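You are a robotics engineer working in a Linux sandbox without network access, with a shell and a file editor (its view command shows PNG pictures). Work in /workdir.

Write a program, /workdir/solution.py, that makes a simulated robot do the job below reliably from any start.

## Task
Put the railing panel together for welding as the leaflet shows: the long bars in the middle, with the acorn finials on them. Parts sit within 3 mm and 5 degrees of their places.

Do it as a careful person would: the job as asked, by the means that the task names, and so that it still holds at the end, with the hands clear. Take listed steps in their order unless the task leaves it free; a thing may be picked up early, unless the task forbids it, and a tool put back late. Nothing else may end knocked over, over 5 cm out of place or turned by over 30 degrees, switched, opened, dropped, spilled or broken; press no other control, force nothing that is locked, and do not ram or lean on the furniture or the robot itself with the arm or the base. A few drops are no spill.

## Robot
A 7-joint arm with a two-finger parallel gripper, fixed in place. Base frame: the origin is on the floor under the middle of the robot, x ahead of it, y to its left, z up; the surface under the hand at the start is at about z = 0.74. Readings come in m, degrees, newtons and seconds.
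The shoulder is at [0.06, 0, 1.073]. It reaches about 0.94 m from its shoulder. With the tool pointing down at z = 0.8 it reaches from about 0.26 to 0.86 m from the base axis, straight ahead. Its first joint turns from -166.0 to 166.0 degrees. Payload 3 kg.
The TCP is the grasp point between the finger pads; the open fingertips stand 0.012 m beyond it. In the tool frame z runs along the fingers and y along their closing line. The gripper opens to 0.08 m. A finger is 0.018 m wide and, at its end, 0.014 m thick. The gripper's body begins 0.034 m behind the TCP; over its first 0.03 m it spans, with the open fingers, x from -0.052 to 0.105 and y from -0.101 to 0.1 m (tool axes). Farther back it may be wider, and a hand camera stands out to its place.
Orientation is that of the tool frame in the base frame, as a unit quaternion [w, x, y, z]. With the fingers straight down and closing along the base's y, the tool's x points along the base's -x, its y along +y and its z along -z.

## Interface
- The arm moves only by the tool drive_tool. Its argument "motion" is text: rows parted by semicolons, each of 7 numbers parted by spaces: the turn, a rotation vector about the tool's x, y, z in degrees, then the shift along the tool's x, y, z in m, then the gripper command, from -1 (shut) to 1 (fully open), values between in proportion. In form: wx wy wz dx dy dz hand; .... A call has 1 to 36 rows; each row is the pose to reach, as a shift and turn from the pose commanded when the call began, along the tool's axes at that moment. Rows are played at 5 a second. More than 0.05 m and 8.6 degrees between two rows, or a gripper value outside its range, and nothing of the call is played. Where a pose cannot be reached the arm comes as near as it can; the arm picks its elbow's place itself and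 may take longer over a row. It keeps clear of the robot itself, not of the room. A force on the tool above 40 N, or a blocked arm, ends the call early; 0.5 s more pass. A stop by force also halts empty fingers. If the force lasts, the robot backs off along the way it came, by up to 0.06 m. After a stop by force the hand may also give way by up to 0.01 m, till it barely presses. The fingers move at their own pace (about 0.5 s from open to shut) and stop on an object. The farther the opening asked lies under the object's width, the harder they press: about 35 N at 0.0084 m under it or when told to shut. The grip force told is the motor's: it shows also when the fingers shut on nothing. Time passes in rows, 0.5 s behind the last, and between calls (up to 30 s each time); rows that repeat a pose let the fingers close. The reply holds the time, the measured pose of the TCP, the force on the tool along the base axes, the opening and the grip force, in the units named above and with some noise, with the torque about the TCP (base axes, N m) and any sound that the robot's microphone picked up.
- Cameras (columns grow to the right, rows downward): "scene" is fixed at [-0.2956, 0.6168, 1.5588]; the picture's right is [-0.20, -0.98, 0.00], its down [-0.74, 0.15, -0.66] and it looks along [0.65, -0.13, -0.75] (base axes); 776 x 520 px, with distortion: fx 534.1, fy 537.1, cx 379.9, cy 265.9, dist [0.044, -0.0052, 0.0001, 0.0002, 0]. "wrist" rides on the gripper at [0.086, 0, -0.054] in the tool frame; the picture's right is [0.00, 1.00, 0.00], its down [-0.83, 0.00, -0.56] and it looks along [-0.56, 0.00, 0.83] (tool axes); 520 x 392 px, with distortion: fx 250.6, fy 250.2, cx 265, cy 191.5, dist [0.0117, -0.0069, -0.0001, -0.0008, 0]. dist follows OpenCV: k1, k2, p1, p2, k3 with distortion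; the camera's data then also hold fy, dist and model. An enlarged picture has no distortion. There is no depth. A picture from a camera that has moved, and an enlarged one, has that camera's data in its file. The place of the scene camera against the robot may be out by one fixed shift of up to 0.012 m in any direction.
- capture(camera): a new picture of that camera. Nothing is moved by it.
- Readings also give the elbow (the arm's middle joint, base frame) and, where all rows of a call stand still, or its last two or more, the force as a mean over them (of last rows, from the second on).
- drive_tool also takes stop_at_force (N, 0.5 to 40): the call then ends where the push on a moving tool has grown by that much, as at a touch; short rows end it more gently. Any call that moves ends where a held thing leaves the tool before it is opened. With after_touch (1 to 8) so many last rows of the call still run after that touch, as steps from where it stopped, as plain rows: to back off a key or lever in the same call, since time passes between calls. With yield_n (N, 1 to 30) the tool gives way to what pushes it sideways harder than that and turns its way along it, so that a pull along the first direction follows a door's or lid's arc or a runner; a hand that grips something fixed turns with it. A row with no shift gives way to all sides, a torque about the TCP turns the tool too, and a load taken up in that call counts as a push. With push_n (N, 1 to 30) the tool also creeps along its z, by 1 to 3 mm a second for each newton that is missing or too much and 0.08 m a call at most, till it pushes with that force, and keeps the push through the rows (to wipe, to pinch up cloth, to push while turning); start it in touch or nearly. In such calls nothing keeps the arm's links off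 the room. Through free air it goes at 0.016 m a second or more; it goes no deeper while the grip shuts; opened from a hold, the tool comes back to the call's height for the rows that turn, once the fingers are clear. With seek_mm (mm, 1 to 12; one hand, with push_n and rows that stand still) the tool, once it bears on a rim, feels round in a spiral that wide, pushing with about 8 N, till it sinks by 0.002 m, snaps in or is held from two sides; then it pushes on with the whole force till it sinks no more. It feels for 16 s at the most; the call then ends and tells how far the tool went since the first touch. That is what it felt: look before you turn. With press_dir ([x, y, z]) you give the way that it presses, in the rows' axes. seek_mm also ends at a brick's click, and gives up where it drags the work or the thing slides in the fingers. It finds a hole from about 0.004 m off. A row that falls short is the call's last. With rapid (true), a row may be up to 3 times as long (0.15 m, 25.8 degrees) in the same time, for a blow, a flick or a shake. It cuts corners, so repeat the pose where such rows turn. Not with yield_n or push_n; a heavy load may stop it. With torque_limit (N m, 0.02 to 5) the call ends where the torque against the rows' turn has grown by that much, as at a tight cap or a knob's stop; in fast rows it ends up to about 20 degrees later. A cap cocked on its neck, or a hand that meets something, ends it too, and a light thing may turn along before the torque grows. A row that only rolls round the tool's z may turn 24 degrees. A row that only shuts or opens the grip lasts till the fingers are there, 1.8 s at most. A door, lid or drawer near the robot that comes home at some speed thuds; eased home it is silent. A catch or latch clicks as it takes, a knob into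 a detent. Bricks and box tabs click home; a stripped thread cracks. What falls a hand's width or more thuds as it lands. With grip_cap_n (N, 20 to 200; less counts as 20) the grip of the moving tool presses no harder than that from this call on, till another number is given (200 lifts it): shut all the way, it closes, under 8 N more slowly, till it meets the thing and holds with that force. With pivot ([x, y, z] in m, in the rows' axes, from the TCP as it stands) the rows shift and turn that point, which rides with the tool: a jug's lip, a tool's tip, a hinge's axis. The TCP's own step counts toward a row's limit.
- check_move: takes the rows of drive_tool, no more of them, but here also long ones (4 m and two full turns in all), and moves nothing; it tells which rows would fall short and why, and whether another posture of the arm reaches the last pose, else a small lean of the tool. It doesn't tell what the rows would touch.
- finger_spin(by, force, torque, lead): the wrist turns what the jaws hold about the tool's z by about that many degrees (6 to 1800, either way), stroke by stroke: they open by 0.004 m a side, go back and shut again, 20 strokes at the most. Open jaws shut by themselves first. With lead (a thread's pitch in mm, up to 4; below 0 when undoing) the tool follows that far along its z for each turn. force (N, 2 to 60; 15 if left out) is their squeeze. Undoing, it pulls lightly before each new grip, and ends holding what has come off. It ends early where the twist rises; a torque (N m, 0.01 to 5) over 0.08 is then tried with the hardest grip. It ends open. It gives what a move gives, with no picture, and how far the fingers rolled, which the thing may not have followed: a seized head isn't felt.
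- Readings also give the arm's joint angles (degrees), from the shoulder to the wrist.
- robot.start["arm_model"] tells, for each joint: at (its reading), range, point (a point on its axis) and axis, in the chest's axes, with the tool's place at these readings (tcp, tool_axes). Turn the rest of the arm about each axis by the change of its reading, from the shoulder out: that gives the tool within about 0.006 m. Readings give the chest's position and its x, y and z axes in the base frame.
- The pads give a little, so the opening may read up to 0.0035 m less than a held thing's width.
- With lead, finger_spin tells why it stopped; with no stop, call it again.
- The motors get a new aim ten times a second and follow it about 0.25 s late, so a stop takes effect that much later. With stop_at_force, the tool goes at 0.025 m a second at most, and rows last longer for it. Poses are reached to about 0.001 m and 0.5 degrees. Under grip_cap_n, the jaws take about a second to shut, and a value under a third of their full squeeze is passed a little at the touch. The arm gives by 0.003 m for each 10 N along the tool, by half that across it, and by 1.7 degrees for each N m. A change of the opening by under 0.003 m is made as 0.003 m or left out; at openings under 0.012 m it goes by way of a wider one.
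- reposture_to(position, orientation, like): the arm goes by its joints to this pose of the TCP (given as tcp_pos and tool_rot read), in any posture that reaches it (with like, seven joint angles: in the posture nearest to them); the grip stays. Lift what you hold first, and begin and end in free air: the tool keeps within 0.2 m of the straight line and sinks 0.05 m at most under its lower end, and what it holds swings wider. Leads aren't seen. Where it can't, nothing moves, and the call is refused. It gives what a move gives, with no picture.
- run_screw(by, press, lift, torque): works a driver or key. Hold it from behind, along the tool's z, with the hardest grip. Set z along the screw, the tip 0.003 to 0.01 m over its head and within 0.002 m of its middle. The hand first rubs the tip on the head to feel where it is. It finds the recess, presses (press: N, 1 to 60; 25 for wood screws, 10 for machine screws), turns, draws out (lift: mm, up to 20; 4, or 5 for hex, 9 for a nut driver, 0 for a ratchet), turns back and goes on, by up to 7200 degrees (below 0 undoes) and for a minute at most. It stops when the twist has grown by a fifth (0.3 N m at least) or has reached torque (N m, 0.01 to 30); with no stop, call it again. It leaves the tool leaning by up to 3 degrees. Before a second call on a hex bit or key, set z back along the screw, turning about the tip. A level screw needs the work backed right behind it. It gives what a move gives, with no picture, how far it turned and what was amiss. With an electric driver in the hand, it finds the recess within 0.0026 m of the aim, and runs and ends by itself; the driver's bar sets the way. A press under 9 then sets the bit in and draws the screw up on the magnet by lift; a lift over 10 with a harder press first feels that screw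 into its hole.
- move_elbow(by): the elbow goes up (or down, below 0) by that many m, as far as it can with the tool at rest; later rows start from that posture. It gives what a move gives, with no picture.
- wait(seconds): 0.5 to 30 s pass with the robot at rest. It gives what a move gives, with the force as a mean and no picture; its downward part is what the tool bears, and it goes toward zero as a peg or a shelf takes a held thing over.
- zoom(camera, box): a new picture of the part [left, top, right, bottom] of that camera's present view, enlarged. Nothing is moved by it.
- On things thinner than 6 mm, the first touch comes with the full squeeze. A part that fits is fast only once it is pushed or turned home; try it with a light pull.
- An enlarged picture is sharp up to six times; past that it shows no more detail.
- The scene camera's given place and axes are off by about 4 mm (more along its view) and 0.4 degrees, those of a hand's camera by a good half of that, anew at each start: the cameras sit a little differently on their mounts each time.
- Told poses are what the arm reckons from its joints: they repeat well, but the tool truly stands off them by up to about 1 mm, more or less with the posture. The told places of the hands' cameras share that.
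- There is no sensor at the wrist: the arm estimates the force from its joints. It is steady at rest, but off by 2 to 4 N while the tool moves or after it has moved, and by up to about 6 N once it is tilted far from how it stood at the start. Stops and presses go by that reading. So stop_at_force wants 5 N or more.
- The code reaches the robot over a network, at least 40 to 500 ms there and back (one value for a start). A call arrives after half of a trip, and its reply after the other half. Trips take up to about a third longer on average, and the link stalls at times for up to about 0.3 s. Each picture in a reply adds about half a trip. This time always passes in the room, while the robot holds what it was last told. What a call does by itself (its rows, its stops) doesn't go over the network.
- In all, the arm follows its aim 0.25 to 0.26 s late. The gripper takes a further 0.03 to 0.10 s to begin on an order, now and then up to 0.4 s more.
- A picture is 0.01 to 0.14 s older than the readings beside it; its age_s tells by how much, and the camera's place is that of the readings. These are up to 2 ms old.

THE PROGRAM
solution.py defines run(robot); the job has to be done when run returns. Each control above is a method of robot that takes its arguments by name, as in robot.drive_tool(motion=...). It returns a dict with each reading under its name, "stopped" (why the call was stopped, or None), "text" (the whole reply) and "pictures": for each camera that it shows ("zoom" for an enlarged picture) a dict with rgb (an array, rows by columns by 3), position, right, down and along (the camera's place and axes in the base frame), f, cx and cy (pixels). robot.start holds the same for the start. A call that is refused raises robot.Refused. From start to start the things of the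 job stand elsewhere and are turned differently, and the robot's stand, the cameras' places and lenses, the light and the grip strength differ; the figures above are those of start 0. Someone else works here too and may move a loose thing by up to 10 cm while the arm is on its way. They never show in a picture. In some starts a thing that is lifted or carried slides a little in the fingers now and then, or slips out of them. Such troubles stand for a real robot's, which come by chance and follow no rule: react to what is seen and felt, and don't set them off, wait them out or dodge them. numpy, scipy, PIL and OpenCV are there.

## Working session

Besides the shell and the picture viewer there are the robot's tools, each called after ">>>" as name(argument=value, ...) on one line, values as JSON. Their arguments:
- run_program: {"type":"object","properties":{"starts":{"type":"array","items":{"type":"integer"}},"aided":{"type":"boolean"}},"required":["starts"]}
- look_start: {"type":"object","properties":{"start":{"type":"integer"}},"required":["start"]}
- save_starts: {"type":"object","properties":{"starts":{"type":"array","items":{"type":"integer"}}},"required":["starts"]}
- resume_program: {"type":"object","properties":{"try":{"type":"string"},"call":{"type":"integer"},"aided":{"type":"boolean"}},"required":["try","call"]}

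Start 0 reads:
time_s: 0.0
tcp_pos: [0.3793, 0.3026, 1.0523]
tool_rot: [0.0, 0.0, 1.0, 0.0]
ft_force: [0.0, 0.0, 0.0]
torque: [0.0, 0.0, 0.0]
width: 0.08
finger_force: 0.0
joint angles: [43.4, -17.3, 0.0, 140.3, 0.0, 57.0, 43.4]
elbow: [0.0491, -0.0102, 1.399]
chest position: [-0.0, -0.0001, 1.073]
chest axes: [[1.0, 0.0, 0.0], [0.0, 1.0, 0.0], [0.0, 0.0, 1.0]]
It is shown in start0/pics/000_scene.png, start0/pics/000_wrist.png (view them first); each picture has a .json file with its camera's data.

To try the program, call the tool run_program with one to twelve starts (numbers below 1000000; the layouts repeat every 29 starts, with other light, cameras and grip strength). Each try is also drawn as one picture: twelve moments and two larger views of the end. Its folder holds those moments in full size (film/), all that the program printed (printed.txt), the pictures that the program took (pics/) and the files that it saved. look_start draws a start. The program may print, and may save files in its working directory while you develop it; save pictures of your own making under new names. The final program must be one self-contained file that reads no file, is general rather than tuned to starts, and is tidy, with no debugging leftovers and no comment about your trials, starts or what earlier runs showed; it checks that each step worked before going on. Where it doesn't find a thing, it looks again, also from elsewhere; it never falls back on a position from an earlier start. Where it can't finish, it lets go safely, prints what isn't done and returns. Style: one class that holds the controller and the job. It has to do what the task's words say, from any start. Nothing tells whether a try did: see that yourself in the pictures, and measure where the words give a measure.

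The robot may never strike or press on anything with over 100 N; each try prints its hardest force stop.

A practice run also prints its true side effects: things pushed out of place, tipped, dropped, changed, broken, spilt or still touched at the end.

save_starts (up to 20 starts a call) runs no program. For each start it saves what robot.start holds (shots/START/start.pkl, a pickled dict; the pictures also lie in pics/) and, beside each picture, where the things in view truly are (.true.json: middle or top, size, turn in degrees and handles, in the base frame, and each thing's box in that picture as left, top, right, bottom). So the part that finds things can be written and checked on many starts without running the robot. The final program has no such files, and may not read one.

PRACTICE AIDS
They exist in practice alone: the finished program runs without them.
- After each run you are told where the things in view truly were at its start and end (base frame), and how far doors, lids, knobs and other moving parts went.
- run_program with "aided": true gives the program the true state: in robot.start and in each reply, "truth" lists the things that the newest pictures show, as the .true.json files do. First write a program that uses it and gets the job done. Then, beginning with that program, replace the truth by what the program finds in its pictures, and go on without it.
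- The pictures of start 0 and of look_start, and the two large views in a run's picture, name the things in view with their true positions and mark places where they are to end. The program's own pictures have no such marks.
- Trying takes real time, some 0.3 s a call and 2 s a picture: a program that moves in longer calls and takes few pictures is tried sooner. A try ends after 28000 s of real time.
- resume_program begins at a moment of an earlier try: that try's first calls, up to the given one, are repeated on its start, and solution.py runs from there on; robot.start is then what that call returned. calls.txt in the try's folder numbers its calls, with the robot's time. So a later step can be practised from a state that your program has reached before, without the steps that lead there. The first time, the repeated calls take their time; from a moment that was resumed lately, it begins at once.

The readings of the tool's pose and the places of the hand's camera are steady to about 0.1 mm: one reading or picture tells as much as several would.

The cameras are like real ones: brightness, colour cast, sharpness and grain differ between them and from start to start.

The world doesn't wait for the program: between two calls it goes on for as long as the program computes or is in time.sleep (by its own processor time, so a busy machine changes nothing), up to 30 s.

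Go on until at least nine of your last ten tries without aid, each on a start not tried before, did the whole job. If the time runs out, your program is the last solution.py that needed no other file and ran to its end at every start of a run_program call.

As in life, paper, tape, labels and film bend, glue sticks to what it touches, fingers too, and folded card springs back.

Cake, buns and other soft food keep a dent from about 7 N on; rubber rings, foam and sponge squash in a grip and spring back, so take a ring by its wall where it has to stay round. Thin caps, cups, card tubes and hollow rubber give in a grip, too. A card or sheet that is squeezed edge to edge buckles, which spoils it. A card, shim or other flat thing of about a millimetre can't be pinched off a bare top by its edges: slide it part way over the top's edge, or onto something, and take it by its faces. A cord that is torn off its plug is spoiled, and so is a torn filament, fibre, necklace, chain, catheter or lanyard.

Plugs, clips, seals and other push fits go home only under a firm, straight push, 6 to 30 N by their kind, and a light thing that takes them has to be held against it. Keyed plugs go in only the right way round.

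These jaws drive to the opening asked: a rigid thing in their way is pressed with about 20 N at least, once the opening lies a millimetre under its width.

```bash
cd /workdir; ls -laR . | head -50; cat start0/pics/*.json; nproc; free -g; python3 -c "import cv2, scipy, numpy; print(cv2.__version__, scipy.__version__, numpy.__version__)"
```

```text
.:
total 16
drwxr-xr-x  4 agent agent 4096 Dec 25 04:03 .
drwxr-xr-x 22 root  root  4096 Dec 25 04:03 ..
drwxr-xr-x  2 agent agent 4096 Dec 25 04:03 pics
drwxr-xr-x  3 agent agent 4096 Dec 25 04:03 start0

./pics:
total 8
drwxr-xr-x 2 agent agent 4096 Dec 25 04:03 .
drwxr-xr-x 4 agent agent 4096 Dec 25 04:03 ..

./start0:
total 12
drwxr-xr-x 3 agent agent 4096 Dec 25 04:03 .
drwxr-xr-x 4 agent agent 4096 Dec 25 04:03 ..
drwxr-xr-x 2 agent agent 4096 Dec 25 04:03 pics

./start0/pics:
total 844
drwxr-xr-x 2 agent agent   4096 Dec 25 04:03 .
drwxr-xr-x 3 agent agent   4096 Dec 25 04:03 ..
-rw-r--r-- 1 agent agent    276 Jan  1  1970 000_scene.json
-rw-r--r-- 1 agent agent 598546 Jan  1  1970 000_scene.png
-rw-r--r-- 1 agent agent    270 Jan  1  1970 000_wrist.json
-rw-r--r-- 1 agent agent 245631 Jan  1  1970 000_wrist.png
{"position": [-0.2956, 0.6168, 1.5588], "right": [-0.2024, -0.9793, 0.0], "down": [-0.7354, 0.152, -0.6604], "along": [0.6468, -0.1337, -0.7509], "f": 534.1, "cx": 379.9, "cy": 265.9, "fy": 537.1, "dist": [0.044, -0.0052, 0.0001, 0.0002, 0], "model": "radial", "age_s": 0.032}{"position": [0.2936, 0.3022, 1.1064], "right": [-0.0002, 1.0, -0.0], "down": [0.8273, 0.0001, 0.5618], "along": [0.5618, 0.0, -0.8273], "f": 250.6, "cx": 265.0, "cy": 191.5, "fy": 250.2, "dist": [0.0117, -0.0069, -0.0001, -0.0008, 0], "model": "radial", "age_s": 0.025}2
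               total        used        free      shared  buff/cache   available
Mem:               3           0           3           0           0           3
Swap:              0           0           0
4.12.0 1.16.1 2.3.5
```

View /workdir/start0/pics/000_scene.png

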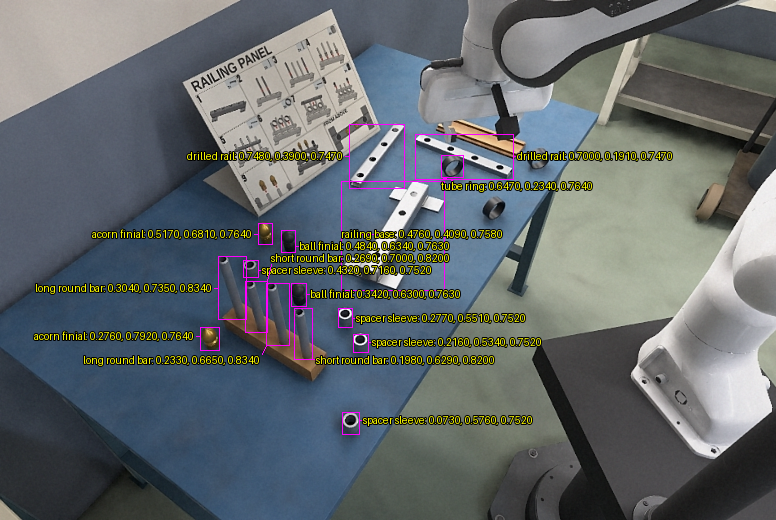

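View /workdir/start0/pics/000_wrist.png

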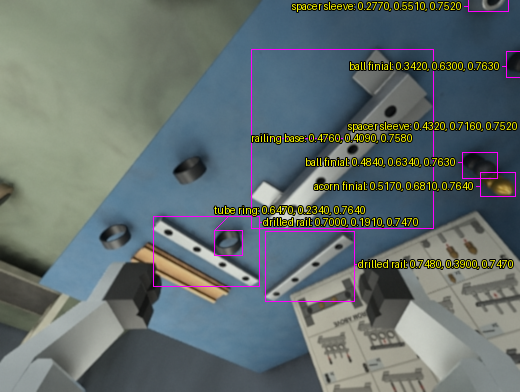

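>>> save_starts(starts=[0,1,2,3,4,5,6,7,8,9,10,11,12,13,14])

```text
shots/0: start.pkl, pics/000_scene.true.json, pics/000_wrist.true.json
shots/1: start.pkl, pics/000_scene.true.json, pics/000_wrist.true.json
shots/2: start.pkl, pics/000_scene.true.json, pics/000_wrist.true.json
shots/3: start.pkl, pics/000_scene.true.json, pics/000_wrist.true.json
shots/4: start.pkl, pics/000_scene.true.json, pics/000_wrist.true.json
shots/5: start.pkl, pics/000_scene.true.json, pics/000_wrist.true.json
shots/6: start.pkl, pics/000_scene.true.json, pics/000_wrist.true.json
shots/7: start.pkl, pics/000_scene.true.json, pics/000_wrist.true.json
shots/8: start.pkl, pics/000_scene.true.json, pics/000_wrist.true.json
shots/9: start.pkl, pics/000_scene.true.json, pics/000_wrist.true.json
shots/10: start.pkl, pics/000_scene.true.json, pics/000_wrist.true.json
shots/11: start.pkl, pics/000_scene.true.json, pics/000_wrist.true.json
shots/12: start.pkl, pics/000_scene.true.json, pics/000_wrist.true.json
shots/13: start.pkl, pics/000_scene.true.json, pics/000_wrist.true.json
shots/14: start.pkl, pics/000_scene.true.json, pics/000_wrist.true.json
```

```bash
cd /workdir; cat > solution.py <<'E'
import pickle
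def run(robot):
    print({k:v for k,v in robot.start.items() if k!='pictures'})
    for box in ([170,0,390,225],[180,30,300,130],[270,0,390,110],[200,100,320,220],[270,70,390,170],[330,170,460,300],[190,210,340,390],[400,100,560,230]):
        r=robot.zoom(camera='scene',box=box)
        print(r['text'])
        print({k:(v if k!='rgb' else v.shape) for k,v in r['pictures']['zoom'].items()})
E
```

```text
(no output)
```

>>> run_program(starts=[0], aided=true)

```text
start 0: the program ran to its end; ended at 2 s after 8 calls; force stops 0; side effects: none; picture: runs/002_start0/film.png
truly, at the start (base frame, m): railing base middle [0.476, 0.409, 0.758], turned 144.0 degrees; short round bar middle [0.198, 0.629, 0.82], turned -45.0 degrees; spacer sleeve middle [0.432, 0.716, 0.752], turned -168.0 degrees; ball finial middle [0.484, 0.634, 0.763], turned 21.0 degrees; long round bar middle [0.304, 0.735, 0.834], turned -45.0 degrees; spacer sleeve middle [0.277, 0.551, 0.752], turned 169.0 degrees; acorn finial middle [0.276, 0.792, 0.764], turned 149.0 degrees; long round bar middle [0.233, 0.665, 0.834], turned -45.0 degrees; spacer sleeve middle [0.073, 0.576, 0.752], turned 3.0 degrees; acorn finial middle [0.517, 0.681, 0.764], turned -102.0 degrees; short round bar middle [0.269, 0.7, 0.82], turned -45.0 degrees; spacer sleeve middle [0.216, 0.534, 0.752], turned -44.0 degrees; ball finial middle [0.342, 0.63, 0.763], turned -150.0 degrees; drilled rail middle [0.748, 0.39, 0.747], turned 143.0 degrees; drilled rail middle [0.7, 0.191, 0.747], turned 45.0 degrees; tube ring middle [0.647, 0.234, 0.764], turned -82.0 degrees
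truly, at the end (base frame, m): railing base middle [0.476, 0.409, 0.758], turned 144.0 degrees; short round bar middle [0.198, 0.629, 0.82], turned -45.0 degrees; spacer sleeve middle [0.432, 0.716, 0.752], turned -168.0 degrees; ball finial middle [0.484, 0.634, 0.763], turned 21.0 degrees; long round bar middle [0.304, 0.735, 0.834], turned -45.0 degrees; spacer sleeve middle [0.277, 0.551, 0.752], turned 169.0 degrees; acorn finial middle [0.276, 0.792, 0.764], turned 149.0 degrees; long round bar middle [0.233, 0.665, 0.834], turned -45.0 degrees; spacer sleeve middle [0.073, 0.576, 0.752], turned 3.0 degrees; acorn finial middle [0.517, 0.681, 0.764], turned -102.0 degrees; short round bar middle [0.269, 0.7, 0.82], turned -45.0 degrees; spacer sleeve middle [0.216, 0.534, 0.752], turned -44.0 degrees; ball finial middle [0.342, 0.63, 0.763], turned -150.0 degrees; drilled rail middle [0.748, 0.39, 0.747], turned 143.0 degrees; drilled rail middle [0.7, 0.191, 0.747], turned 45.0 degrees; tube ring middle [0.647, 0.234, 0.764], turned -82.0 degrees
0.0001, 1.0, 0.0002], [0.0002, 0.0002, -1.0]]}}
2.35 times; it has an f, cx and cy of its own
{'position': array([-0.2956,  0.6168,  1.5588]), 'right': array([-0.2024, -0.9793,  0.    ]), 'down': array([-0.7354,  0.152 , -0.6604]), 'along': array([ 0.6468, -0.1337, -0.7509]), 'f': 1253.2, 'cx': 620.6, 'cy': 614.1, 'age_s': 0.028, 'rgb': (519, 776, 3)}
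5.28 times; it has an f, cx and cy of its own
{'position': array([-0.2956,  0.6168,  1.5588]), 'right': array([-0.2024, -0.9793,  0.    ]), 'down': array([-0.7354,  0.152 , -0.6604]), 'along': array([ 0.6468, -0.1337, -0.7509]), 'f': 2818.2, 'cx': 1120.1, 'cy': 1226.7, 'age_s': 0.036, 'rgb': (519, 776, 3)}
4.83 times; it has an f, cx and cy of its own
{'position': array([-0.2956,  0.6168,  1.5588]), 'right': array([-0.2024, -0.9793,  0.    ]), 'down': array([-0.7354,  0.152 , -0.6604]), 'along': array([ 0.6468, -0.1337, -0.7509]), 'f': 2580.2, 'cx': 627.7, 'cy': 1264.5, 'age_s': 0.045, 'rgb': (519, 776, 3)}
4.37 times; it has an f, cx and cy of its own
{'position': array([-0.2956,  0.6168,  1.5588]), 'right': array([-0.2024, -0.9793,  0.    ]), 'down': array([-0.7354,  0.152 , -0.6604]), 'along': array([ 0.6468, -0.1337, -0.7509]), 'f': 2335.4, 'cx': 909.5, 'cy': 717.9, 'age_s': 0.053, 'rgb': (519, 776, 3)}
5.26 times; it has an f, cx and cy of its own
{'position': array([-0.2956,  0.6168,  1.5588]), 'right': array([-0.2024, -0.9793,  0.    ]), 'down': array([-0.7354,  0.152 , -0.6604]), 'along': array([ 0.6468, -0.1337, -0.7509]), 'f': 2811.3, 'cx': 649.8, 'cy': 1019.6, 'age_s': 0.028, 'rgb': (519, 776, 3)}
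4.02 times; it has an f, cx and cy of its own
{'position': array([-0.2956,  0.6168,  1.5588]), 'right': array([-0.2024, -0.9793,  0.    ]), 'down': array([-0.7354,  0.152 , -0.6604]), 'along': array([ 0.6468, -0.1337, -0.7509]), 'f': 2149.1, 'cx': 327.2, 'cy': 383.0, 'age_s': 0.037, 'rgb': (519, 776, 3)}
2.91 times; it has an f, cx and cy of its own
{'position': array([-0.2956,  0.6168,  1.5588]), 'right': array([-0.2024, -0.9793,  0.    ]), 'down': array([-0.7354,  0.152 , -0.6604]), 'along': array([ 0.6468, -0.1337, -0.7509]), 'f': 1553.0, 'cx': 720.3, 'cy': 161.4, 'age_s': 0.045, 'rgb': (519, 776, 3)}
4.03 times; it has an f, cx and cy of its own
{'position': array([-0.2956,  0.6168,  1.5588]), 'right': array([-0.2024, -0.9793,  0.    ]), 'down': array([-0.7354,  0.152 , -0.6604]), 'along': array([ 0.6468, -0.1337, -0.7509]), 'f': 2154.5, 'cx': -13.8, 'cy': 662.6, 'age_s': 0.054, 'rgb': (519, 776, 3)}
```

```bash
cd /workdir; ls -R runs | head -60; cat runs/002_start0/printed.txt | head -c 4000; echo; cat shots/0/pics/000_scene.true.json; echo; cat runs/002_start0/calls.txt
```

```text
runs:
002_start0

runs/002_start0:
calls.txt
film
film.png
pics
printed.txt
solution.py

runs/002_start0/film:
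00_0s.png
01_0s.png
02_0s.png
03_0s.png
04_0s.png
05_0s.png
06_2s.png
07_2s.png
08_2s.png
09_2s.png
10_2s.png
11_2s.png

runs/002_start0/pics:
000_scene.json
000_scene.png
000_wrist.json
000_wrist.png
001_zoom.json
001_zoom.png
002_zoom.json
002_zoom.png
003_zoom.json
003_zoom.png
004_zoom.json
004_zoom.png
005_zoom.json
005_zoom.png
006_zoom.json
006_zoom.png
007_zoom.json
007_zoom.png
008_zoom.json
008_zoom.png
{'stopped': None, 'text': 'time_s: 0.0\ntcp_pos: [0.3793, 0.3026, 1.0523]\ntool_rot: [0.0, 0.0, 1.0, 0.0]\nft_force: [0.0, 0.0, 0.0]\ntorque: [0.0, 0.0, 0.0]\nwidth: 0.08\nfinger_force: 0.0\njoint angles: [43.4, -17.3, 0.0, 140.3, 0.0, 57.0, 43.4]\nelbow: [0.0491, -0.0102, 1.399]\nchest position: [-0.0, -0.0001, 1.073]\nchest axes: [[1.0, 0.0, 0.0], [0.0, 1.0, 0.0], [0.0, 0.0, 1.0]]', 'time_s': 0.0, 'tcp_pos': [0.3793, 0.3026, 1.0523], 'tool_rot': [0.0, 0.0, 1.0, 0.0], 'ft_force': [0.0, 0.0, 0.0], 'torque': [0.0, 0.0, 0.0], 'width': 0.08, 'finger_force': 0.0, 'joint angles': [43.4, -17.3, 0.0, 140.3, 0.0, 57.0, 43.4], 'elbow': [0.0491, -0.0102, 1.399], 'chest position': [-0.0, -0.0001, 1.073], 'chest axes': [[1.0, 0.0, 0.0], [0.0, 1.0, 0.0], [0.0, 0.0, 1.0]], 'truth': [{'name': 'railing base', 'centre': [0.476, 0.409, 0.758], 'size': [0.28, 0.12, 0.036], 'yaw': 144.0, 'tilt': 0, 'foot_top_z': [0.74, 0.776]}, {'name': 'short round bar', 'centre': [0.198, 0.629, 0.82], 'size': [0.016, 0.016, 0.152], 'yaw': -45.0, 'tilt': 0, 'foot_top_z': [0.744, 0.896]}, {'name': 'spacer sleeve', 'centre': [0.432, 0.716, 0.752], 'size': [0.025, 0.025, 0.025], 'yaw': -168.0, 'tilt': 0, 'foot_top_z': [0.74, 0.765]}, {'name': 'ball finial', 'centre': [0.484, 0.634, 0.763], 'size': [0.028, 0.028, 0.047], 'yaw': 21.0, 'tilt': 0, 'foot_top_z': [0.74, 0.787]}, {'name': 'long round bar',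 'centre': [0.304, 0.735, 0.834], 'size': [0.016, 0.016, 0.18], 'yaw': -45.0, 'tilt': 0, 'foot_top_z': [0.744, 0.924]}, {'name': 'spacer sleeve', 'centre': [0.277, 0.551, 0.752], 'size': [0.025, 0.025, 0.025], 'yaw': 169.0, 'tilt': 0, 'foot_top_z': [0.74, 0.765]}, {'name': 'acorn finial', 'centre': [0.276, 0.792, 0.764], 'size': [0.027, 0.027, 0.049], 'yaw': 149.0, 'tilt': 0, 'foot_top_z': [0.74, 0.789]}, {'name': 'long round bar', 'centre': [0.233, 0.665, 0.834], 'size': [0.016, 0.016, 0.18], 'yaw': -45.0, 'tilt': 0, 'foot_top_z': [0.744, 0.924]}, {'name': 'spacer sleeve', 'centre': [0.073, 0.576, 0.752], 'size': [0.025, 0.025, 0.025], 'yaw': 3.0, 'tilt': 0, 'foot_top_z': [0.74, 0.765]}, {'name': 'acorn finial', 'centre': [0.517, 0.681, 0.764], 'size': [0.027, 0.027, 0.049], 'yaw': -102.0, 'tilt': 0, 'foot_top_z': [0.74, 0.789]}, {'name': 'short round bar', 'centre': [0.269, 0.7, 0.82], 'size': [0.016, 0.016, 0.152], 'yaw': -45.0, 'tilt': 0, 'foot_top_z': [0.744, 0.896]}, {'name': 'spacer sleeve', 'centre': [0.216, 0.534, 0.752], 'size': [0.025, 0.025, 0.025], 'yaw': -44.0, 'tilt': 0, 'foot_top_z': [0.74, 0.765]}, {'name': 'ball finial', 'centre': [0.342, 0.63, 0.763], 'size': [0.028, 0.028, 0.047], 'yaw': -150.0, 'tilt': 0, 'foot_top_z': [0.74, 0.787]}, {'name': 'drilled rail', 'centre': [0.748, 0.39, 0.747], 'size': [0.25, 0.03, 0.015], 'yaw': 143.0, 'tilt': 0, 'foot_top_z': [0.74, 0.755]}, {'name': 'drilled rail', 'centre': [0.7, 0.191, 0.747], 'size': [0.25, 0.03, 0.015], 'yaw': 45.0, 'tilt': 0, 'foot_top_z': [0.74, 0.755]}, {'name': 'tube ring', 'centre': [0.647, 0.234, 0.764], 'size': [0.048, 0.02, 0.048], 'yaw': -82.0, 'tilt': 0, 'foot_top_z': [0.74, 0.788]}], 'arm_model': {'at': [43.42, -17.3, 0.04, 140.32, 0.02, 56.96, 43.45], 'range': [[-164.0, 164.0], [-99.0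, 99.0], [-164.0, 164.0], [6.0, 174.0], [-164.0, 164.0], [-33.0, 179.0], [-209.0, 119.0]], 'point': [[0.06, 0.0, 0.0], [0.06, 0.0, 0.0], [-0.0082, -0.0646, 0.3017], [0.0489, -0.0104, 0.3262], [0.3153, 0.242, 0.1862], [0.3153, 0.242, 0.1862], [0.3792, 0.3026, 0.0792]], 'axis': [[0.0, 0.0, 1.0], [-0.6874, 0.7263, 0.0], [-0.216, -0.2044, 0.9548], [-0.6879, 0.7258, -0.0002], [0.6087, 0.5767, -0.5449], [-0.6878, 0.7259, 0.0], [0.0002, 0.0002, -1.0]], 'slides': [False, False, False, False, False, False, False], 'tcp': [0.3792, 0.3026, -0.0208], 'tool_axes': [[-1.0, -0.0001, -0.0002], [-0.0001, 1.0, 0.0002], [0.0002, 0.0002, -1.0]]}}
2.35 times; it has an f, cx and cy of its own
{'position': array([-0.2956,  0.6168,  1.5588]), 'right': array([-0.2024, -0.9793,  0.    ]), 'down': array([-0.7354,  0.152 , -0.6604])
{"time_s": 0.0, "things": [{"name": "railing base", "centre": [0.476, 0.409, 0.758], "size": [0.28, 0.12, 0.036], "yaw": 144.0, "tilt": 0, "foot_top_z": [0.74, 0.776], "box": [341, 181, 444, 290]}, {"name": "short round bar", "centre": [0.198, 0.629, 0.82], "size": [0.016, 0.016, 0.152], "yaw": -45.0, "tilt": 0, "foot_top_z": [0.744, 0.896], "box": [294, 308, 312, 359]}, {"name": "spacer sleeve", "centre": [0.432, 0.716, 0.752], "size": [0.025, 0.025, 0.025], "yaw": -168.0, "tilt": 0, "foot_top_z": [0.74, 0.765], "box": [243, 260, 258, 277]}, {"name": "ball finial", "centre": [0.484, 0.634, 0.763], "size": [0.028, 0.028, 0.047], "yaw": 21.0, "tilt": 0, "foot_top_z": [0.74, 0.787], "box": [281, 230, 295, 252]}, {"name": "long round bar", "centre": [0.304, 0.735, 0.834], "size": [0.016, 0.016, 0.18], "yaw": -45.0, "tilt": 0, "foot_top_z": [0.744, 0.924], "box": [218, 256, 246, 319]}, {"name": "spacer sleeve", "centre": [0.277, 0.551, 0.752], "size": [0.025, 0.025, 0.025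], "yaw": 169.0, "tilt": 0, "foot_top_z": [0.74, 0.765], "box": [338, 308, 352, 327]}, {"name": "acorn finial", "centre": [0.276, 0.792, 0.764], "size": [0.027, 0.027, 0.049], "yaw": 149.0, "tilt": 0, "foot_top_z": [0.74, 0.789], "box": [200, 327, 219, 350]}, {"name": "long round bar", "centre": [0.233, 0.665, 0.834], "size": [0.016, 0.016, 0.18], "yaw": -45.0, "tilt": 0, "foot_top_z": [0.744, 0.924], "box": [266, 283, 289, 345]}, {"name": "spacer sleeve", "centre": [0.073, 0.576, 0.752], "size": [0.025, 0.025, 0.025], "yaw": 3.0, "tilt": 0, "foot_top_z": [0.74, 0.765], "box": [342, 412, 359, 434]}, {"name": "acorn finial", "centre": [0.517, 0.681, 0.764], "size": [0.027, 0.027, 0.049], "yaw": -102.0, "tilt": 0, "foot_top_z": [0.74, 0.789], "box": [258, 223, 272, 244]}, {"name": "short round bar", "centre": [0.269, 0.7, 0.82], "size": [0.016, 0.016, 0.152], "yaw": -45.0, "tilt": 0, "foot_top_z": [0.744, 0.896], "box": [245, 281, 267, 332]}, {"name": "spacer sleeve", "centre": [0.216, 0.534, 0.752], "size": [0.025, 0.025, 0.025], "yaw": -44.0, "tilt": 0, "foot_top_z": [0.74, 0.765], "box": [353, 334, 368, 352]}, {"name": "ball finial", "centre": [0.342, 0.63, 0.763], "size": [0.028, 0.028, 0.047], "yaw": -150.0, "tilt": 0, "foot_top_z": [0.74, 0.787], "box": [291, 283, 306, 306]}, {"name": "drilled rail", "centre": [0.748, 0.39, 0.747], "size": [0.25, 0.03, 0.015], "yaw": 143.0, "tilt": 0, "foot_top_z": [0.74, 0.755], "box": [349, 124, 404, 188]}, {"name": "drilled rail", "centre": [0.7, 0.191, 0.747], "size": [0.25, 0.03, 0.015], "yaw": 45.0, "tilt": 0, "foot_top_z": [0.74, 0.755], "box": [415, 134, 513, 179]}, {"name": "tube ring", "centre": [0.647, 0.234, 0.764], "size": [0.048, 0.02, 0.048], "yaw": -82.0, "tilt": 0, "foot_top_z": [0.74, 0.788], "box": [441, 155, 463,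 177]}]}
1 0.1 s zoom
2 0.4 s zoom
3 0.8 s zoom
4 1.1 s zoom
5 1.4 s zoom
6 1.7 s zoom
7 2.0 s zoom
8 2.3 s zoom
```

View /workdir/runs/002_start0/film.png

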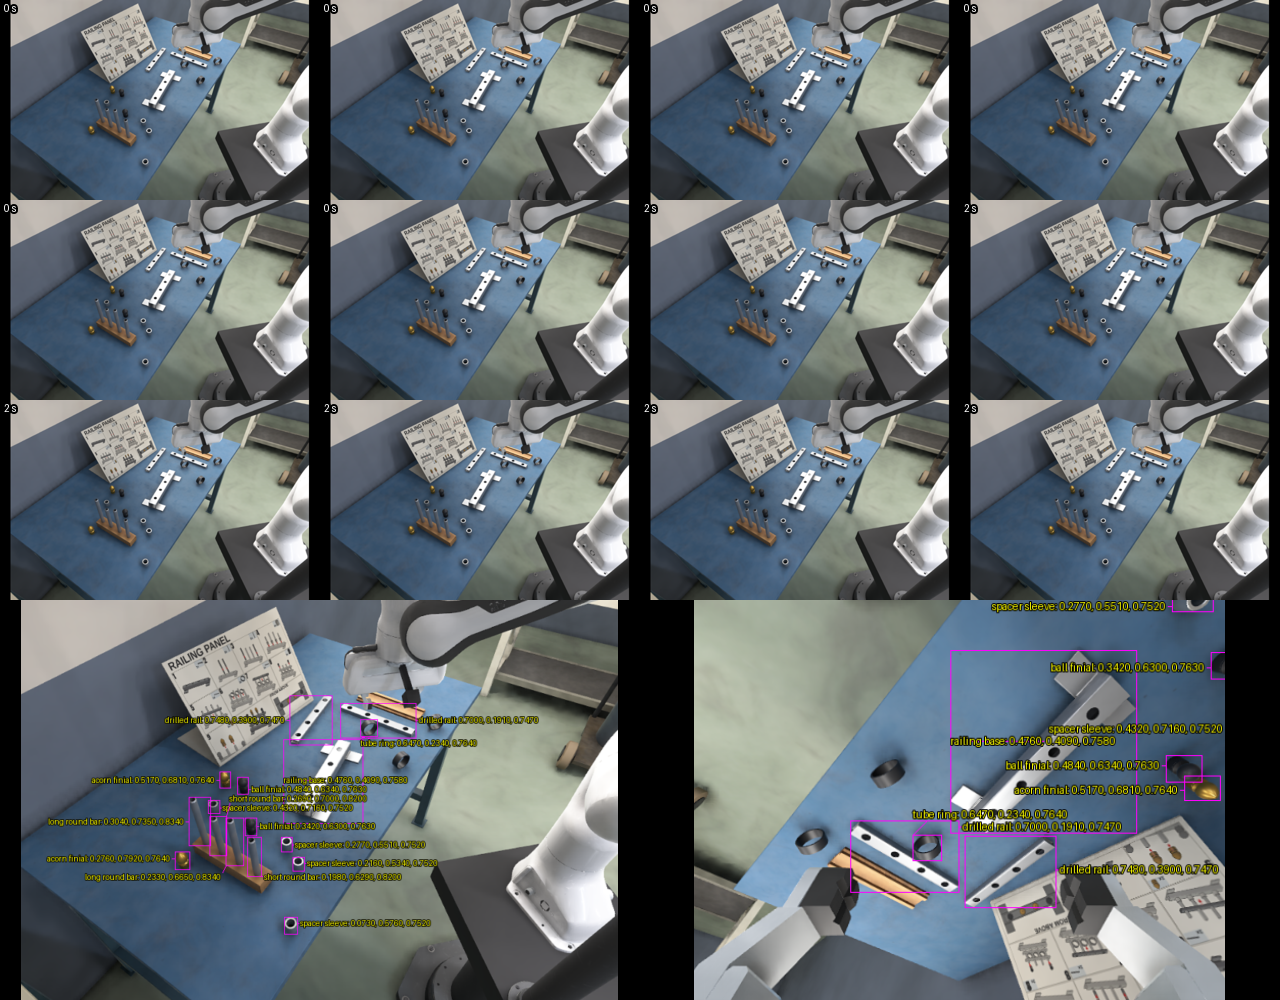

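View /workdir/runs/002_start0/pics/001_zoom.png

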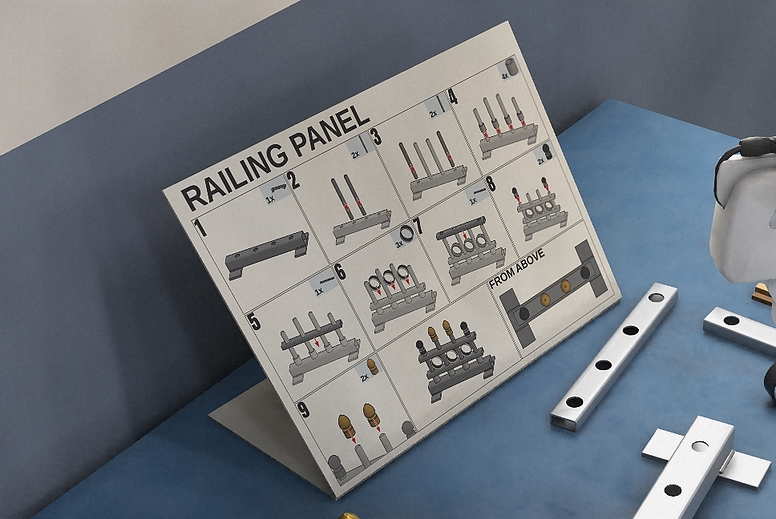

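View /workdir/runs/002_start0/pics/002_zoom.png

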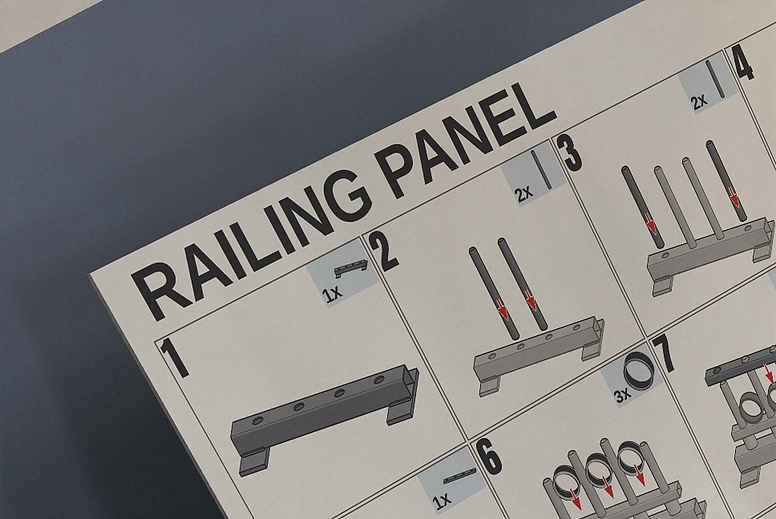

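View /workdir/runs/002_start0/pics/003_zoom.png

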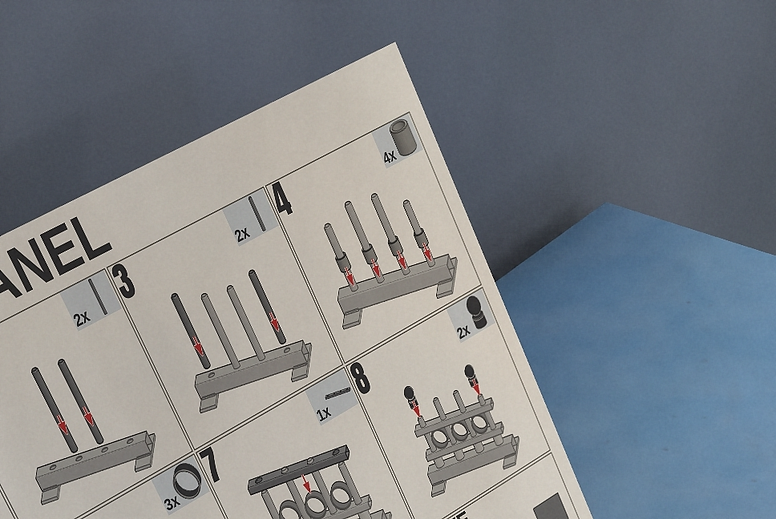

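View /workdir/runs/002_start0/pics/004_zoom.png

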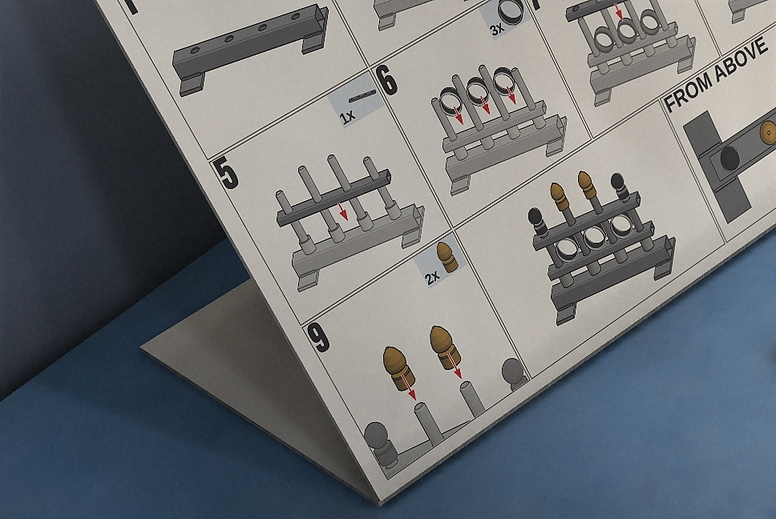

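View /workdir/runs/002_start0/pics/005_zoom.png

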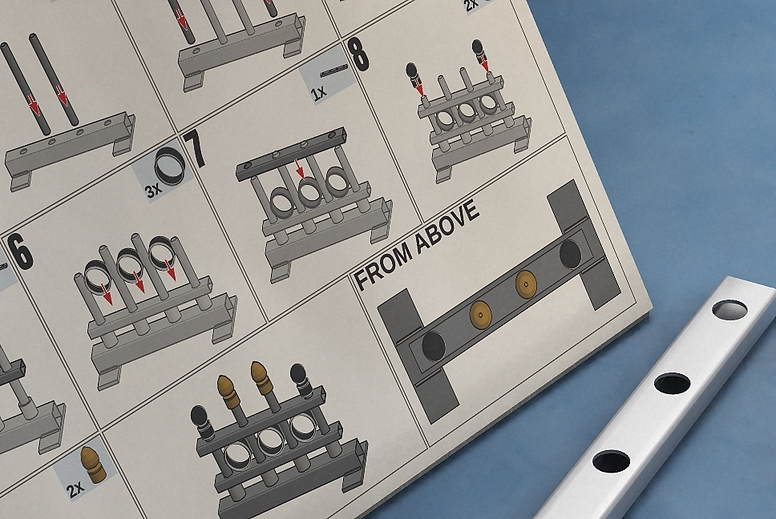

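View /workdir/runs/002_start0/pics/006_zoom.png

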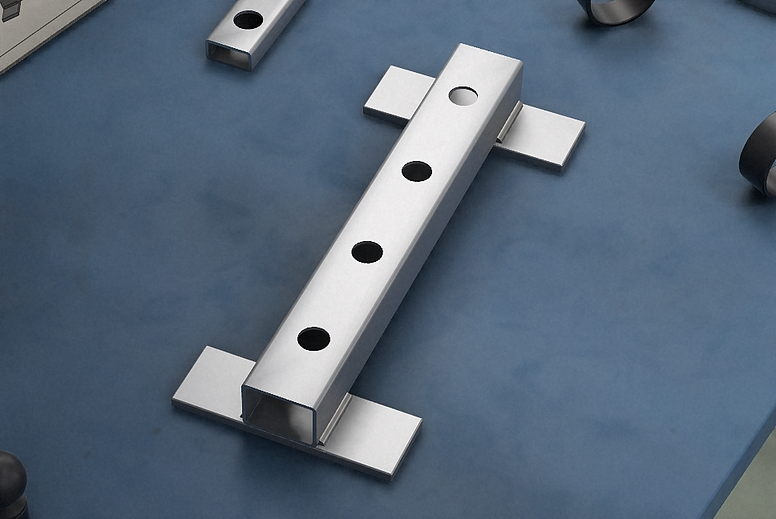

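View /workdir/runs/002_start0/pics/007_zoom.png

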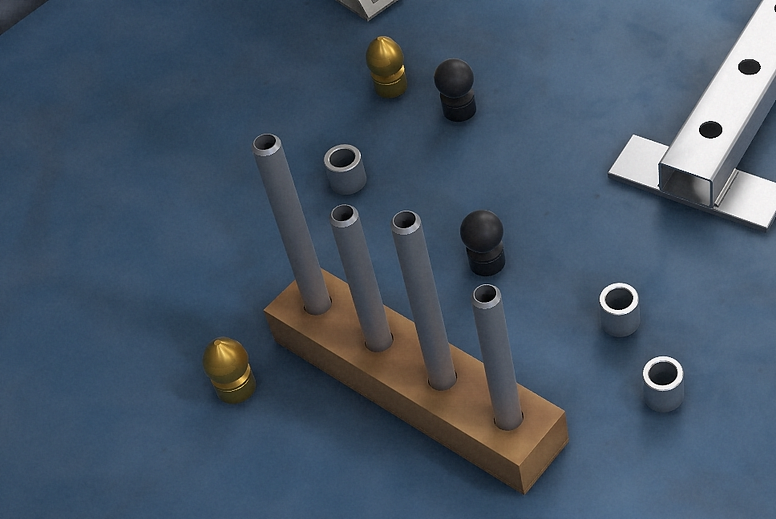

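View /workdir/runs/002_start0/pics/008_zoom.png

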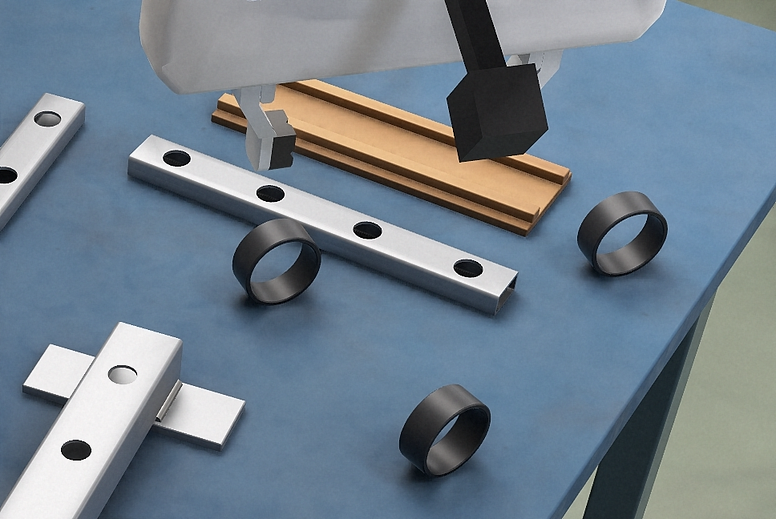

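```bash
cd /workdir; cat > mont.py <<'E'
import sys, cv2, numpy as np
def mont(files,out,cols=2,w=None):
    ims=[cv2.imread(f) if isinstance(f,str) else f for f in files]
    if w: ims=[cv2.resize(i,(w,int(i.shape[0]*w/i.shape[1])),interpolation=cv2.INTER_AREA if w<i.shape[1] else cv2.INTER_CUBIC) for i in ims]
    H=max(i.shape[0] for i in ims);W=max(i.shape[1] for i in ims)
    rows=(len(ims)+cols-1)//cols
    o=np.zeros((rows*H,cols*W,3),np.uint8)
    for k,i in enumerate(ims): o[k//cols*H:k//cols*H+i.shape[0],k%cols*W:k%cols*W+i.shape[1]]=i
    cv2.imwrite(out,o)
if __name__=='__main__':
    mont(sys.argv[4:],sys.argv[1],int(sys.argv[2]),int(sys.argv[3]) or None)
E
mkdir -p v; python3 mont.py v/a.png 2 0 shots/{1,2,3,4,5,6}/pics/000_scene.png;python3 mont.py v/b.png 2 0 shots/{7,8,9,10,11,12}/pics/000_scene.png
python3 - <<'E'
import json,pickle,numpy as np
for s in range(15):
    st=pickle.load(open(f'shots/{s}/start.pkl','rb'))
    print(s,st['tcp_pos'],st['tool_rot'],st['chest position'],st['pictures']['scene']['position'],st['pictures']['scene']['f'],st['pictures']['scene']['rgb'].shape,st['pictures']['wrist']['f'],st['pictures']['wrist']['position'])
    T={}
    for c in ('scene','wrist'):
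        for t in json.load(open(f'shots/{s}/pics/000_{c}.true.json'))['things']:
            T[tuple(t['centre'])]=t
    for t in sorted(T.values(),key=lambda t:t['name']):
        if s<4 or t['name'] in('railing base',): print('   ',t['name'],t['centre'],t['size'],t['yaw'],t['foot_top_z'],round(np.hypot(*t['centre'][:2]),3))
print(st['pictures']['scene'].keys())
E
```

```text
0 [0.3793, 0.3026, 1.0523] [0.0, 0.0, 1.0, 0.0] [-0.0, -0.0001, 1.073] [-0.2956  0.6168  1.5588] 534.1 (520, 776, 3) 250.6 [0.2936 0.3022 1.1064]
    acorn finial [0.276, 0.792, 0.764] [0.027, 0.027, 0.049] 149.0 [0.74, 0.789] 0.839
    acorn finial [0.517, 0.681, 0.764] [0.027, 0.027, 0.049] -102.0 [0.74, 0.789] 0.855
    ball finial [0.484, 0.634, 0.763] [0.028, 0.028, 0.047] 21.0 [0.74, 0.787] 0.798
    ball finial [0.342, 0.63, 0.763] [0.028, 0.028, 0.047] -150.0 [0.74, 0.787] 0.717
    drilled rail [0.748, 0.39, 0.747] [0.25, 0.03, 0.015] 143.0 [0.74, 0.755] 0.844
    drilled rail [0.7, 0.191, 0.747] [0.25, 0.03, 0.015] 45.0 [0.74, 0.755] 0.726
    long round bar [0.304, 0.735, 0.834] [0.016, 0.016, 0.18] -45.0 [0.744, 0.924] 0.795
    long round bar [0.233, 0.665, 0.834] [0.016, 0.016, 0.18] -45.0 [0.744, 0.924] 0.705
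    railing base [0.476, 0.409, 0.758] [0.28, 0.12, 0.036] 144.0 [0.74, 0.776] 0.628
    short round bar [0.198, 0.629, 0.82] [0.016, 0.016, 0.152] -45.0 [0.744, 0.896] 0.659
    short round bar [0.269, 0.7, 0.82] [0.016, 0.016, 0.152] -45.0 [0.744, 0.896] 0.75
    spacer sleeve [0.432, 0.716, 0.752] [0.025, 0.025, 0.025] -168.0 [0.74, 0.765] 0.836
    spacer sleeve [0.277, 0.551, 0.752] [0.025, 0.025, 0.025] 169.0 [0.74, 0.765] 0.617
    spacer sleeve [0.073, 0.576, 0.752] [0.025, 0.025, 0.025] 3.0 [0.74, 0.765] 0.581
    spacer sleeve [0.216, 0.534, 0.752] [0.025, 0.025, 0.025] -44.0 [0.74, 0.765] 0.576
    tube ring [0.647, 0.234, 0.764] [0.048, 0.02, 0.048] -82.0 [0.74, 0.788] 0.688
1 [0.128, 0.4874, 1.039] [0.0, 0.0, 1.0, 0.0] [-0.0001, 0.0001, 1.0731] [ 0.9011 -0.4475  1.8545] 670.2 (520, 776, 3) 250.6 [0.043  0.4872 1.0933]
    acorn finial [0.627, 0.459, 0.764] [0.027, 0.027, 0.049] -5.0 [0.74, 0.789] 0.777
    acorn finial [0.484, 0.616, 0.764] [0.027, 0.027, 0.049] 27.0 [0.74, 0.789] 0.783
    ball finial [0.433, 0.678, 0.763] [0.028, 0.028, 0.047] -44.0 [0.74, 0.787] 0.804
    ball finial [0.317, 0.814, 0.763] [0.028, 0.028, 0.047] 160.0 [0.74, 0.787] 0.874
    drilled rail [0.642, 0.184, 0.747] [0.25, 0.03, 0.015] -124.0 [0.74, 0.755] 0.668
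    drilled rail [0.835, 0.221, 0.747] [0.25, 0.03, 0.015] -152.0 [0.74, 0.755] 0.864
    long round bar [0.304, 0.665, 0.834] [0.016, 0.016, 0.18] -45.0 [0.744, 0.924] 0.731
    long round bar [0.233, 0.594, 0.834] [0.016, 0.016, 0.18] -45.0 [0.744, 0.924] 0.638
    railing base [0.456, 0.342, 0.758] [0.28, 0.12, 0.036] -180.0 [0.74, 0.776] 0.57
    short round bar [0.198, 0.559, 0.82] [0.016, 0.016, 0.152] -45.0 [0.744, 0.896] 0.593
    short round bar [0.269, 0.629, 0.82] [0.016, 0.016, 0.152] -45.0 [0.744, 0.896] 0.684
    spacer sleeve [0.285, 0.503, 0.752] [0.025, 0.025, 0.025] -130.0 [0.74, 0.765] 0.578
    spacer sleeve [0.426, 0.59, 0.752] [0.025, 0.025, 0.025] 13.0 [0.74, 0.765] 0.728
    spacer sleeve [0.264, 0.429, 0.752] [0.025, 0.025, 0.025] 12.0 [0.74, 0.765] 0.504
    spacer sleeve [0.183, 0.441, 0.752] [0.025, 0.025, 0.025] -163.0 [0.74, 0.765] 0.477
    tube ring [0.579, 0.026, 0.764] [0.048, 0.02, 0.048] -52.0 [0.74, 0.788] 0.58
2 [0.4744, 0.1964, 1.0779] [-0.001, 0.0, 1.0, 0.001] [-0.0, 0.0001, 1.0728] [-0.148   0.5206  1.4429] 634.2 (520, 776, 3) 250.6 [0.3887 0.1967 1.1323]
    acorn finial [0.369, 0.566, 0.764] [0.027, 0.027, 0.049] -51.0 [0.74, 0.789] 0.676
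    acorn finial [0.558, 0.631, 0.764] [0.027, 0.027, 0.049] 142.0 [0.74, 0.789] 0.842
    ball finial [0.502, 0.533, 0.763] [0.028, 0.028, 0.047] -77.0 [0.74, 0.787] 0.732
    ball finial [0.444, 0.421, 0.763] [0.028, 0.028, 0.047] -138.0 [0.74, 0.787] 0.612
    drilled rail [0.658, 0.118, 0.747] [0.25, 0.03, 0.015] 44.0 [0.74, 0.755] 0.668
    drilled rail [0.665, 0.035, 0.747] [0.25, 0.03, 0.015] 48.0 [0.74, 0.755] 0.666
    long round bar [0.304, 0.594, 0.834] [0.016, 0.016, 0.18] -45.0 [0.744, 0.924] 0.667
    long round bar [0.233, 0.523, 0.834] [0.016, 0.016, 0.18] -45.0 [0.744, 0.924] 0.573
    railing base [0.589, 0.244, 0.758] [0.28, 0.12, 0.036] 63.0 [0.74, 0.776] 0.638
    short round bar [0.198, 0.488, 0.82] [0.016, 0.016, 0.152] -45.0 [0.744, 0.896] 0.527
    short round bar [0.269, 0.559, 0.82] [0.016, 0.016, 0.152] -45.0 [0.744, 0.896] 0.62
    spacer sleeve [0.381, 0.255, 0.752] [0.025, 0.025, 0.025] 3.0 [0.74, 0.765] 0.458
    spacer sleeve [0.411, 0.637, 0.752] [0.025, 0.025, 0.025] -20.0 [0.74, 0.765] 0.758
    spacer sleeve [0.302, 0.476, 0.752] [0.025, 0.025, 0.025] -166.0 [0.74, 0.765] 0.564
    spacer sleeve [0.457, 0.03, 0.752] [0.025, 0.025, 0.025] 69.0 [0.74, 0.765] 0.458
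    tube ring [0.811, -0.14, 0.764] [0.048, 0.02, 0.048] 137.0 [0.74, 0.788] 0.823
3 [0.5508, -0.0202, 1.0324] [0.0, -0.001, 1.0, 0.0] [-0.0001, 0.0001, 1.073] [-0.1896  0.6832  1.393 ] 608.1 (520, 776, 3) 250.6 [ 0.4655 -0.0207  1.0867]
    acorn finial [0.441, 0.518, 0.764] [0.027, 0.027, 0.049] -139.0 [0.74, 0.789] 0.68
    acorn finial [0.322, 0.521, 0.764] [0.027, 0.027, 0.049] -26.0 [0.74, 0.789] 0.612
    ball finial [0.512, 0.577, 0.763] [0.028, 0.028, 0.047] 24.0 [0.74, 0.787] 0.771
    ball finial [0.371, 0.74, 0.763] [0.028, 0.028, 0.047] -179.0 [0.74, 0.787] 0.828
    drilled rail [0.694, 0.334, 0.747] [0.25, 0.03, 0.015] -29.0 [0.74, 0.755] 0.77
    drilled rail [0.72, 0.133, 0.747] [0.25, 0.03, 0.015] 46.0 [0.74, 0.755] 0.732
    long round bar [0.339, 0.7, 0.834] [0.016, 0.016, 0.18] -45.0 [0.744, 0.924] 0.778
    long round bar [0.269, 0.629, 0.834] [0.016, 0.016, 0.18] -45.0 [0.744, 0.924] 0.684
    railing base [0.504, 0.33, 0.758] [0.28, 0.12, 0.036] -45.0 [0.74, 0.776] 0.602
    short round bar [0.233, 0.594, 0.82] [0.016, 0.016, 0.152] -45.0 [0.744, 0.896] 0.638
    short round bar [0.304, 0.665, 0.82] [0.016, 0.016, 0.152] -45.0 [0.744, 0.896] 0.731
    spacer sleeve [0.396, 0.558, 0.752] [0.025, 0.025, 0.025] 42.0 [0.74, 0.765] 0.684
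    spacer sleeve [0.178, 0.483, 0.752] [0.025, 0.025, 0.025] 57.0 [0.74, 0.765] 0.515
    spacer sleeve [0.567, 0.495, 0.752] [0.025, 0.025, 0.025] 31.0 [0.74, 0.765] 0.753
    spacer sleeve [0.456, 0.229, 0.752] [0.025, 0.025, 0.025] 144.0 [0.74, 0.765] 0.51
    tube ring [0.479, 0.174, 0.764] [0.048, 0.02, 0.048] 114.0 [0.74, 0.788] 0.51
4 [0.3115, 0.4652, 1.0869] [0.0, -0.001, 1.0, 0.0] [-0.0, -0.0, 1.0729] [-0.3884  0.4284  1.3788] 661.5 (520, 776, 3) 250.6 [0.2261 0.4653 1.141 ]
    railing base [0.442, 0.292, 0.758] [0.28, 0.12, 0.036] 127.0 [0.74, 0.776] 0.53
5 [0.1344, 0.5235, 1.0526] [0.0, 0.0, 1.0, 0.001] [-0.0001, -0.0001, 1.0732] [ 0.4862 -0.3905  1.3937] 519.2 (520, 776, 3) 250.6 [0.0492 0.5234 1.1069]
    railing base [0.276, 0.426, 0.758] [0.28, 0.12, 0.036] 135.0 [0.74, 0.776] 0.508
6 [0.24, 0.4821, 1.0044] [0.001, -0.001, 1.0, 0.0] [0.0, -0.0, 1.0729] [ 0.557  -0.4876  1.4828] 552.9 (520, 776, 3) 250.6 [0.1546 0.4814 1.0585]
    railing base [0.513, 0.298, 0.758] [0.28, 0.12, 0.036] 142.0 [0.74, 0.776] 0.593
7 [0.1631, 0.415, 0.9942] [0.0, 0.0, 1.0, 0.0] [0.0, -0.0002, 1.0732] [ 0.7389 -0.5788  1.9567] 624.9 (520, 776, 3) 250.6 [0.0778 0.4154 1.0486]
    railing base [0.489, 0.164, 0.758] [0.28, 0.12, 0.036] -136.0 [0.74, 0.776] 0.516
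8 [0.2554, 0.312, 0.9995] [0.0, 0.0, 1.0, 0.0] [-0.0, 0.0001, 1.073] [-0.0125  0.5731  1.6537] 627.5 (520, 776, 3) 250.6 [0.1698 0.3125 1.0537]
    railing base [0.623, 0.328, 0.758] [0.28, 0.12, 0.036] 54.0 [0.74, 0.776] 0.704
9 [0.3948, -0.1609, 1.0173] [0.0, 0.001, 1.0, 0.0] [-0.0, -0.0001, 1.0731] [0.2112 0.6328 1.4067] 633.1 (520, 776, 3) 250.6 [ 0.3089 -0.1611  1.0717]
    railing base [0.496, -0.129, 0.758] [0.28, 0.12, 0.036] -160.0 [0.74, 0.776] 0.513
10 [0.5395, 0.0489, 1.0271] [0.0, -0.002, 1.0, -0.001] [0.0, -0.0, 1.073] [-0.3379  0.4985  1.4766] 545.7 (520, 776, 3) 250.6 [0.4542 0.0489 1.0816]
    railing base [0.455, 0.326, 0.758] [0.28, 0.12, 0.036] -133.0 [0.74, 0.776] 0.56
11 [0.3595, -0.1935, 1.0277] [0.0, 0.0, 1.0, 0.0] [-0.0001, 0.0001, 1.0727] [0.1335 0.6213 1.4051] 694.1 (520, 776, 3) 250.6 [ 0.2736 -0.1931  1.0822]
    railing base [0.535, -0.057, 0.758] [0.28, 0.12, 0.036] -90.0 [0.74, 0.776] 0.538
12 [0.3984, 0.0623, 1.0434] [0.0, 0.0, 1.0, 0.0] [-0.0, -0.0, 1.073] [-0.4749  0.3944  1.9217] 694.1 (520, 776, 3) 250.6 [0.3128 0.0618 1.0976]
    railing base [0.405, 0.382, 0.758] [0.28, 0.12, 0.036] -54.0 [0.74, 0.776] 0.557
13 [0.3353, -0.3505, 1.0689] [0.0, 0.0, 1.0, 0.0] [-0.0001, -0.0001, 1.0731] [0.5475 0.4161 1.5469] 639.3 (520, 776, 3) 250.6 [ 0.2493 -0.3503  1.1232]
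    railing base [0.284, -0.351, 0.758] [0.28, 0.12, 0.036] 49.0 [0.74, 0.776] 0.452
14 [0.4237, -0.0358, 1.0063] [0.0, 0.0, 1.0, 0.0] [-0.0002, -0.0, 1.0731] [0.206  0.7219 1.4021] 564.4 (520, 776, 3) 250.6 [ 0.3377 -0.0353  1.0606]
    railing base [0.441, -0.142, 0.758] [0.28, 0.12, 0.036] 34.0 [0.74, 0.776] 0.463
dict_keys(['position', 'right', 'down', 'along', 'f', 'cx', 'cy', 'fy', 'dist', 'model', 'age_s', 'rgb'])
```

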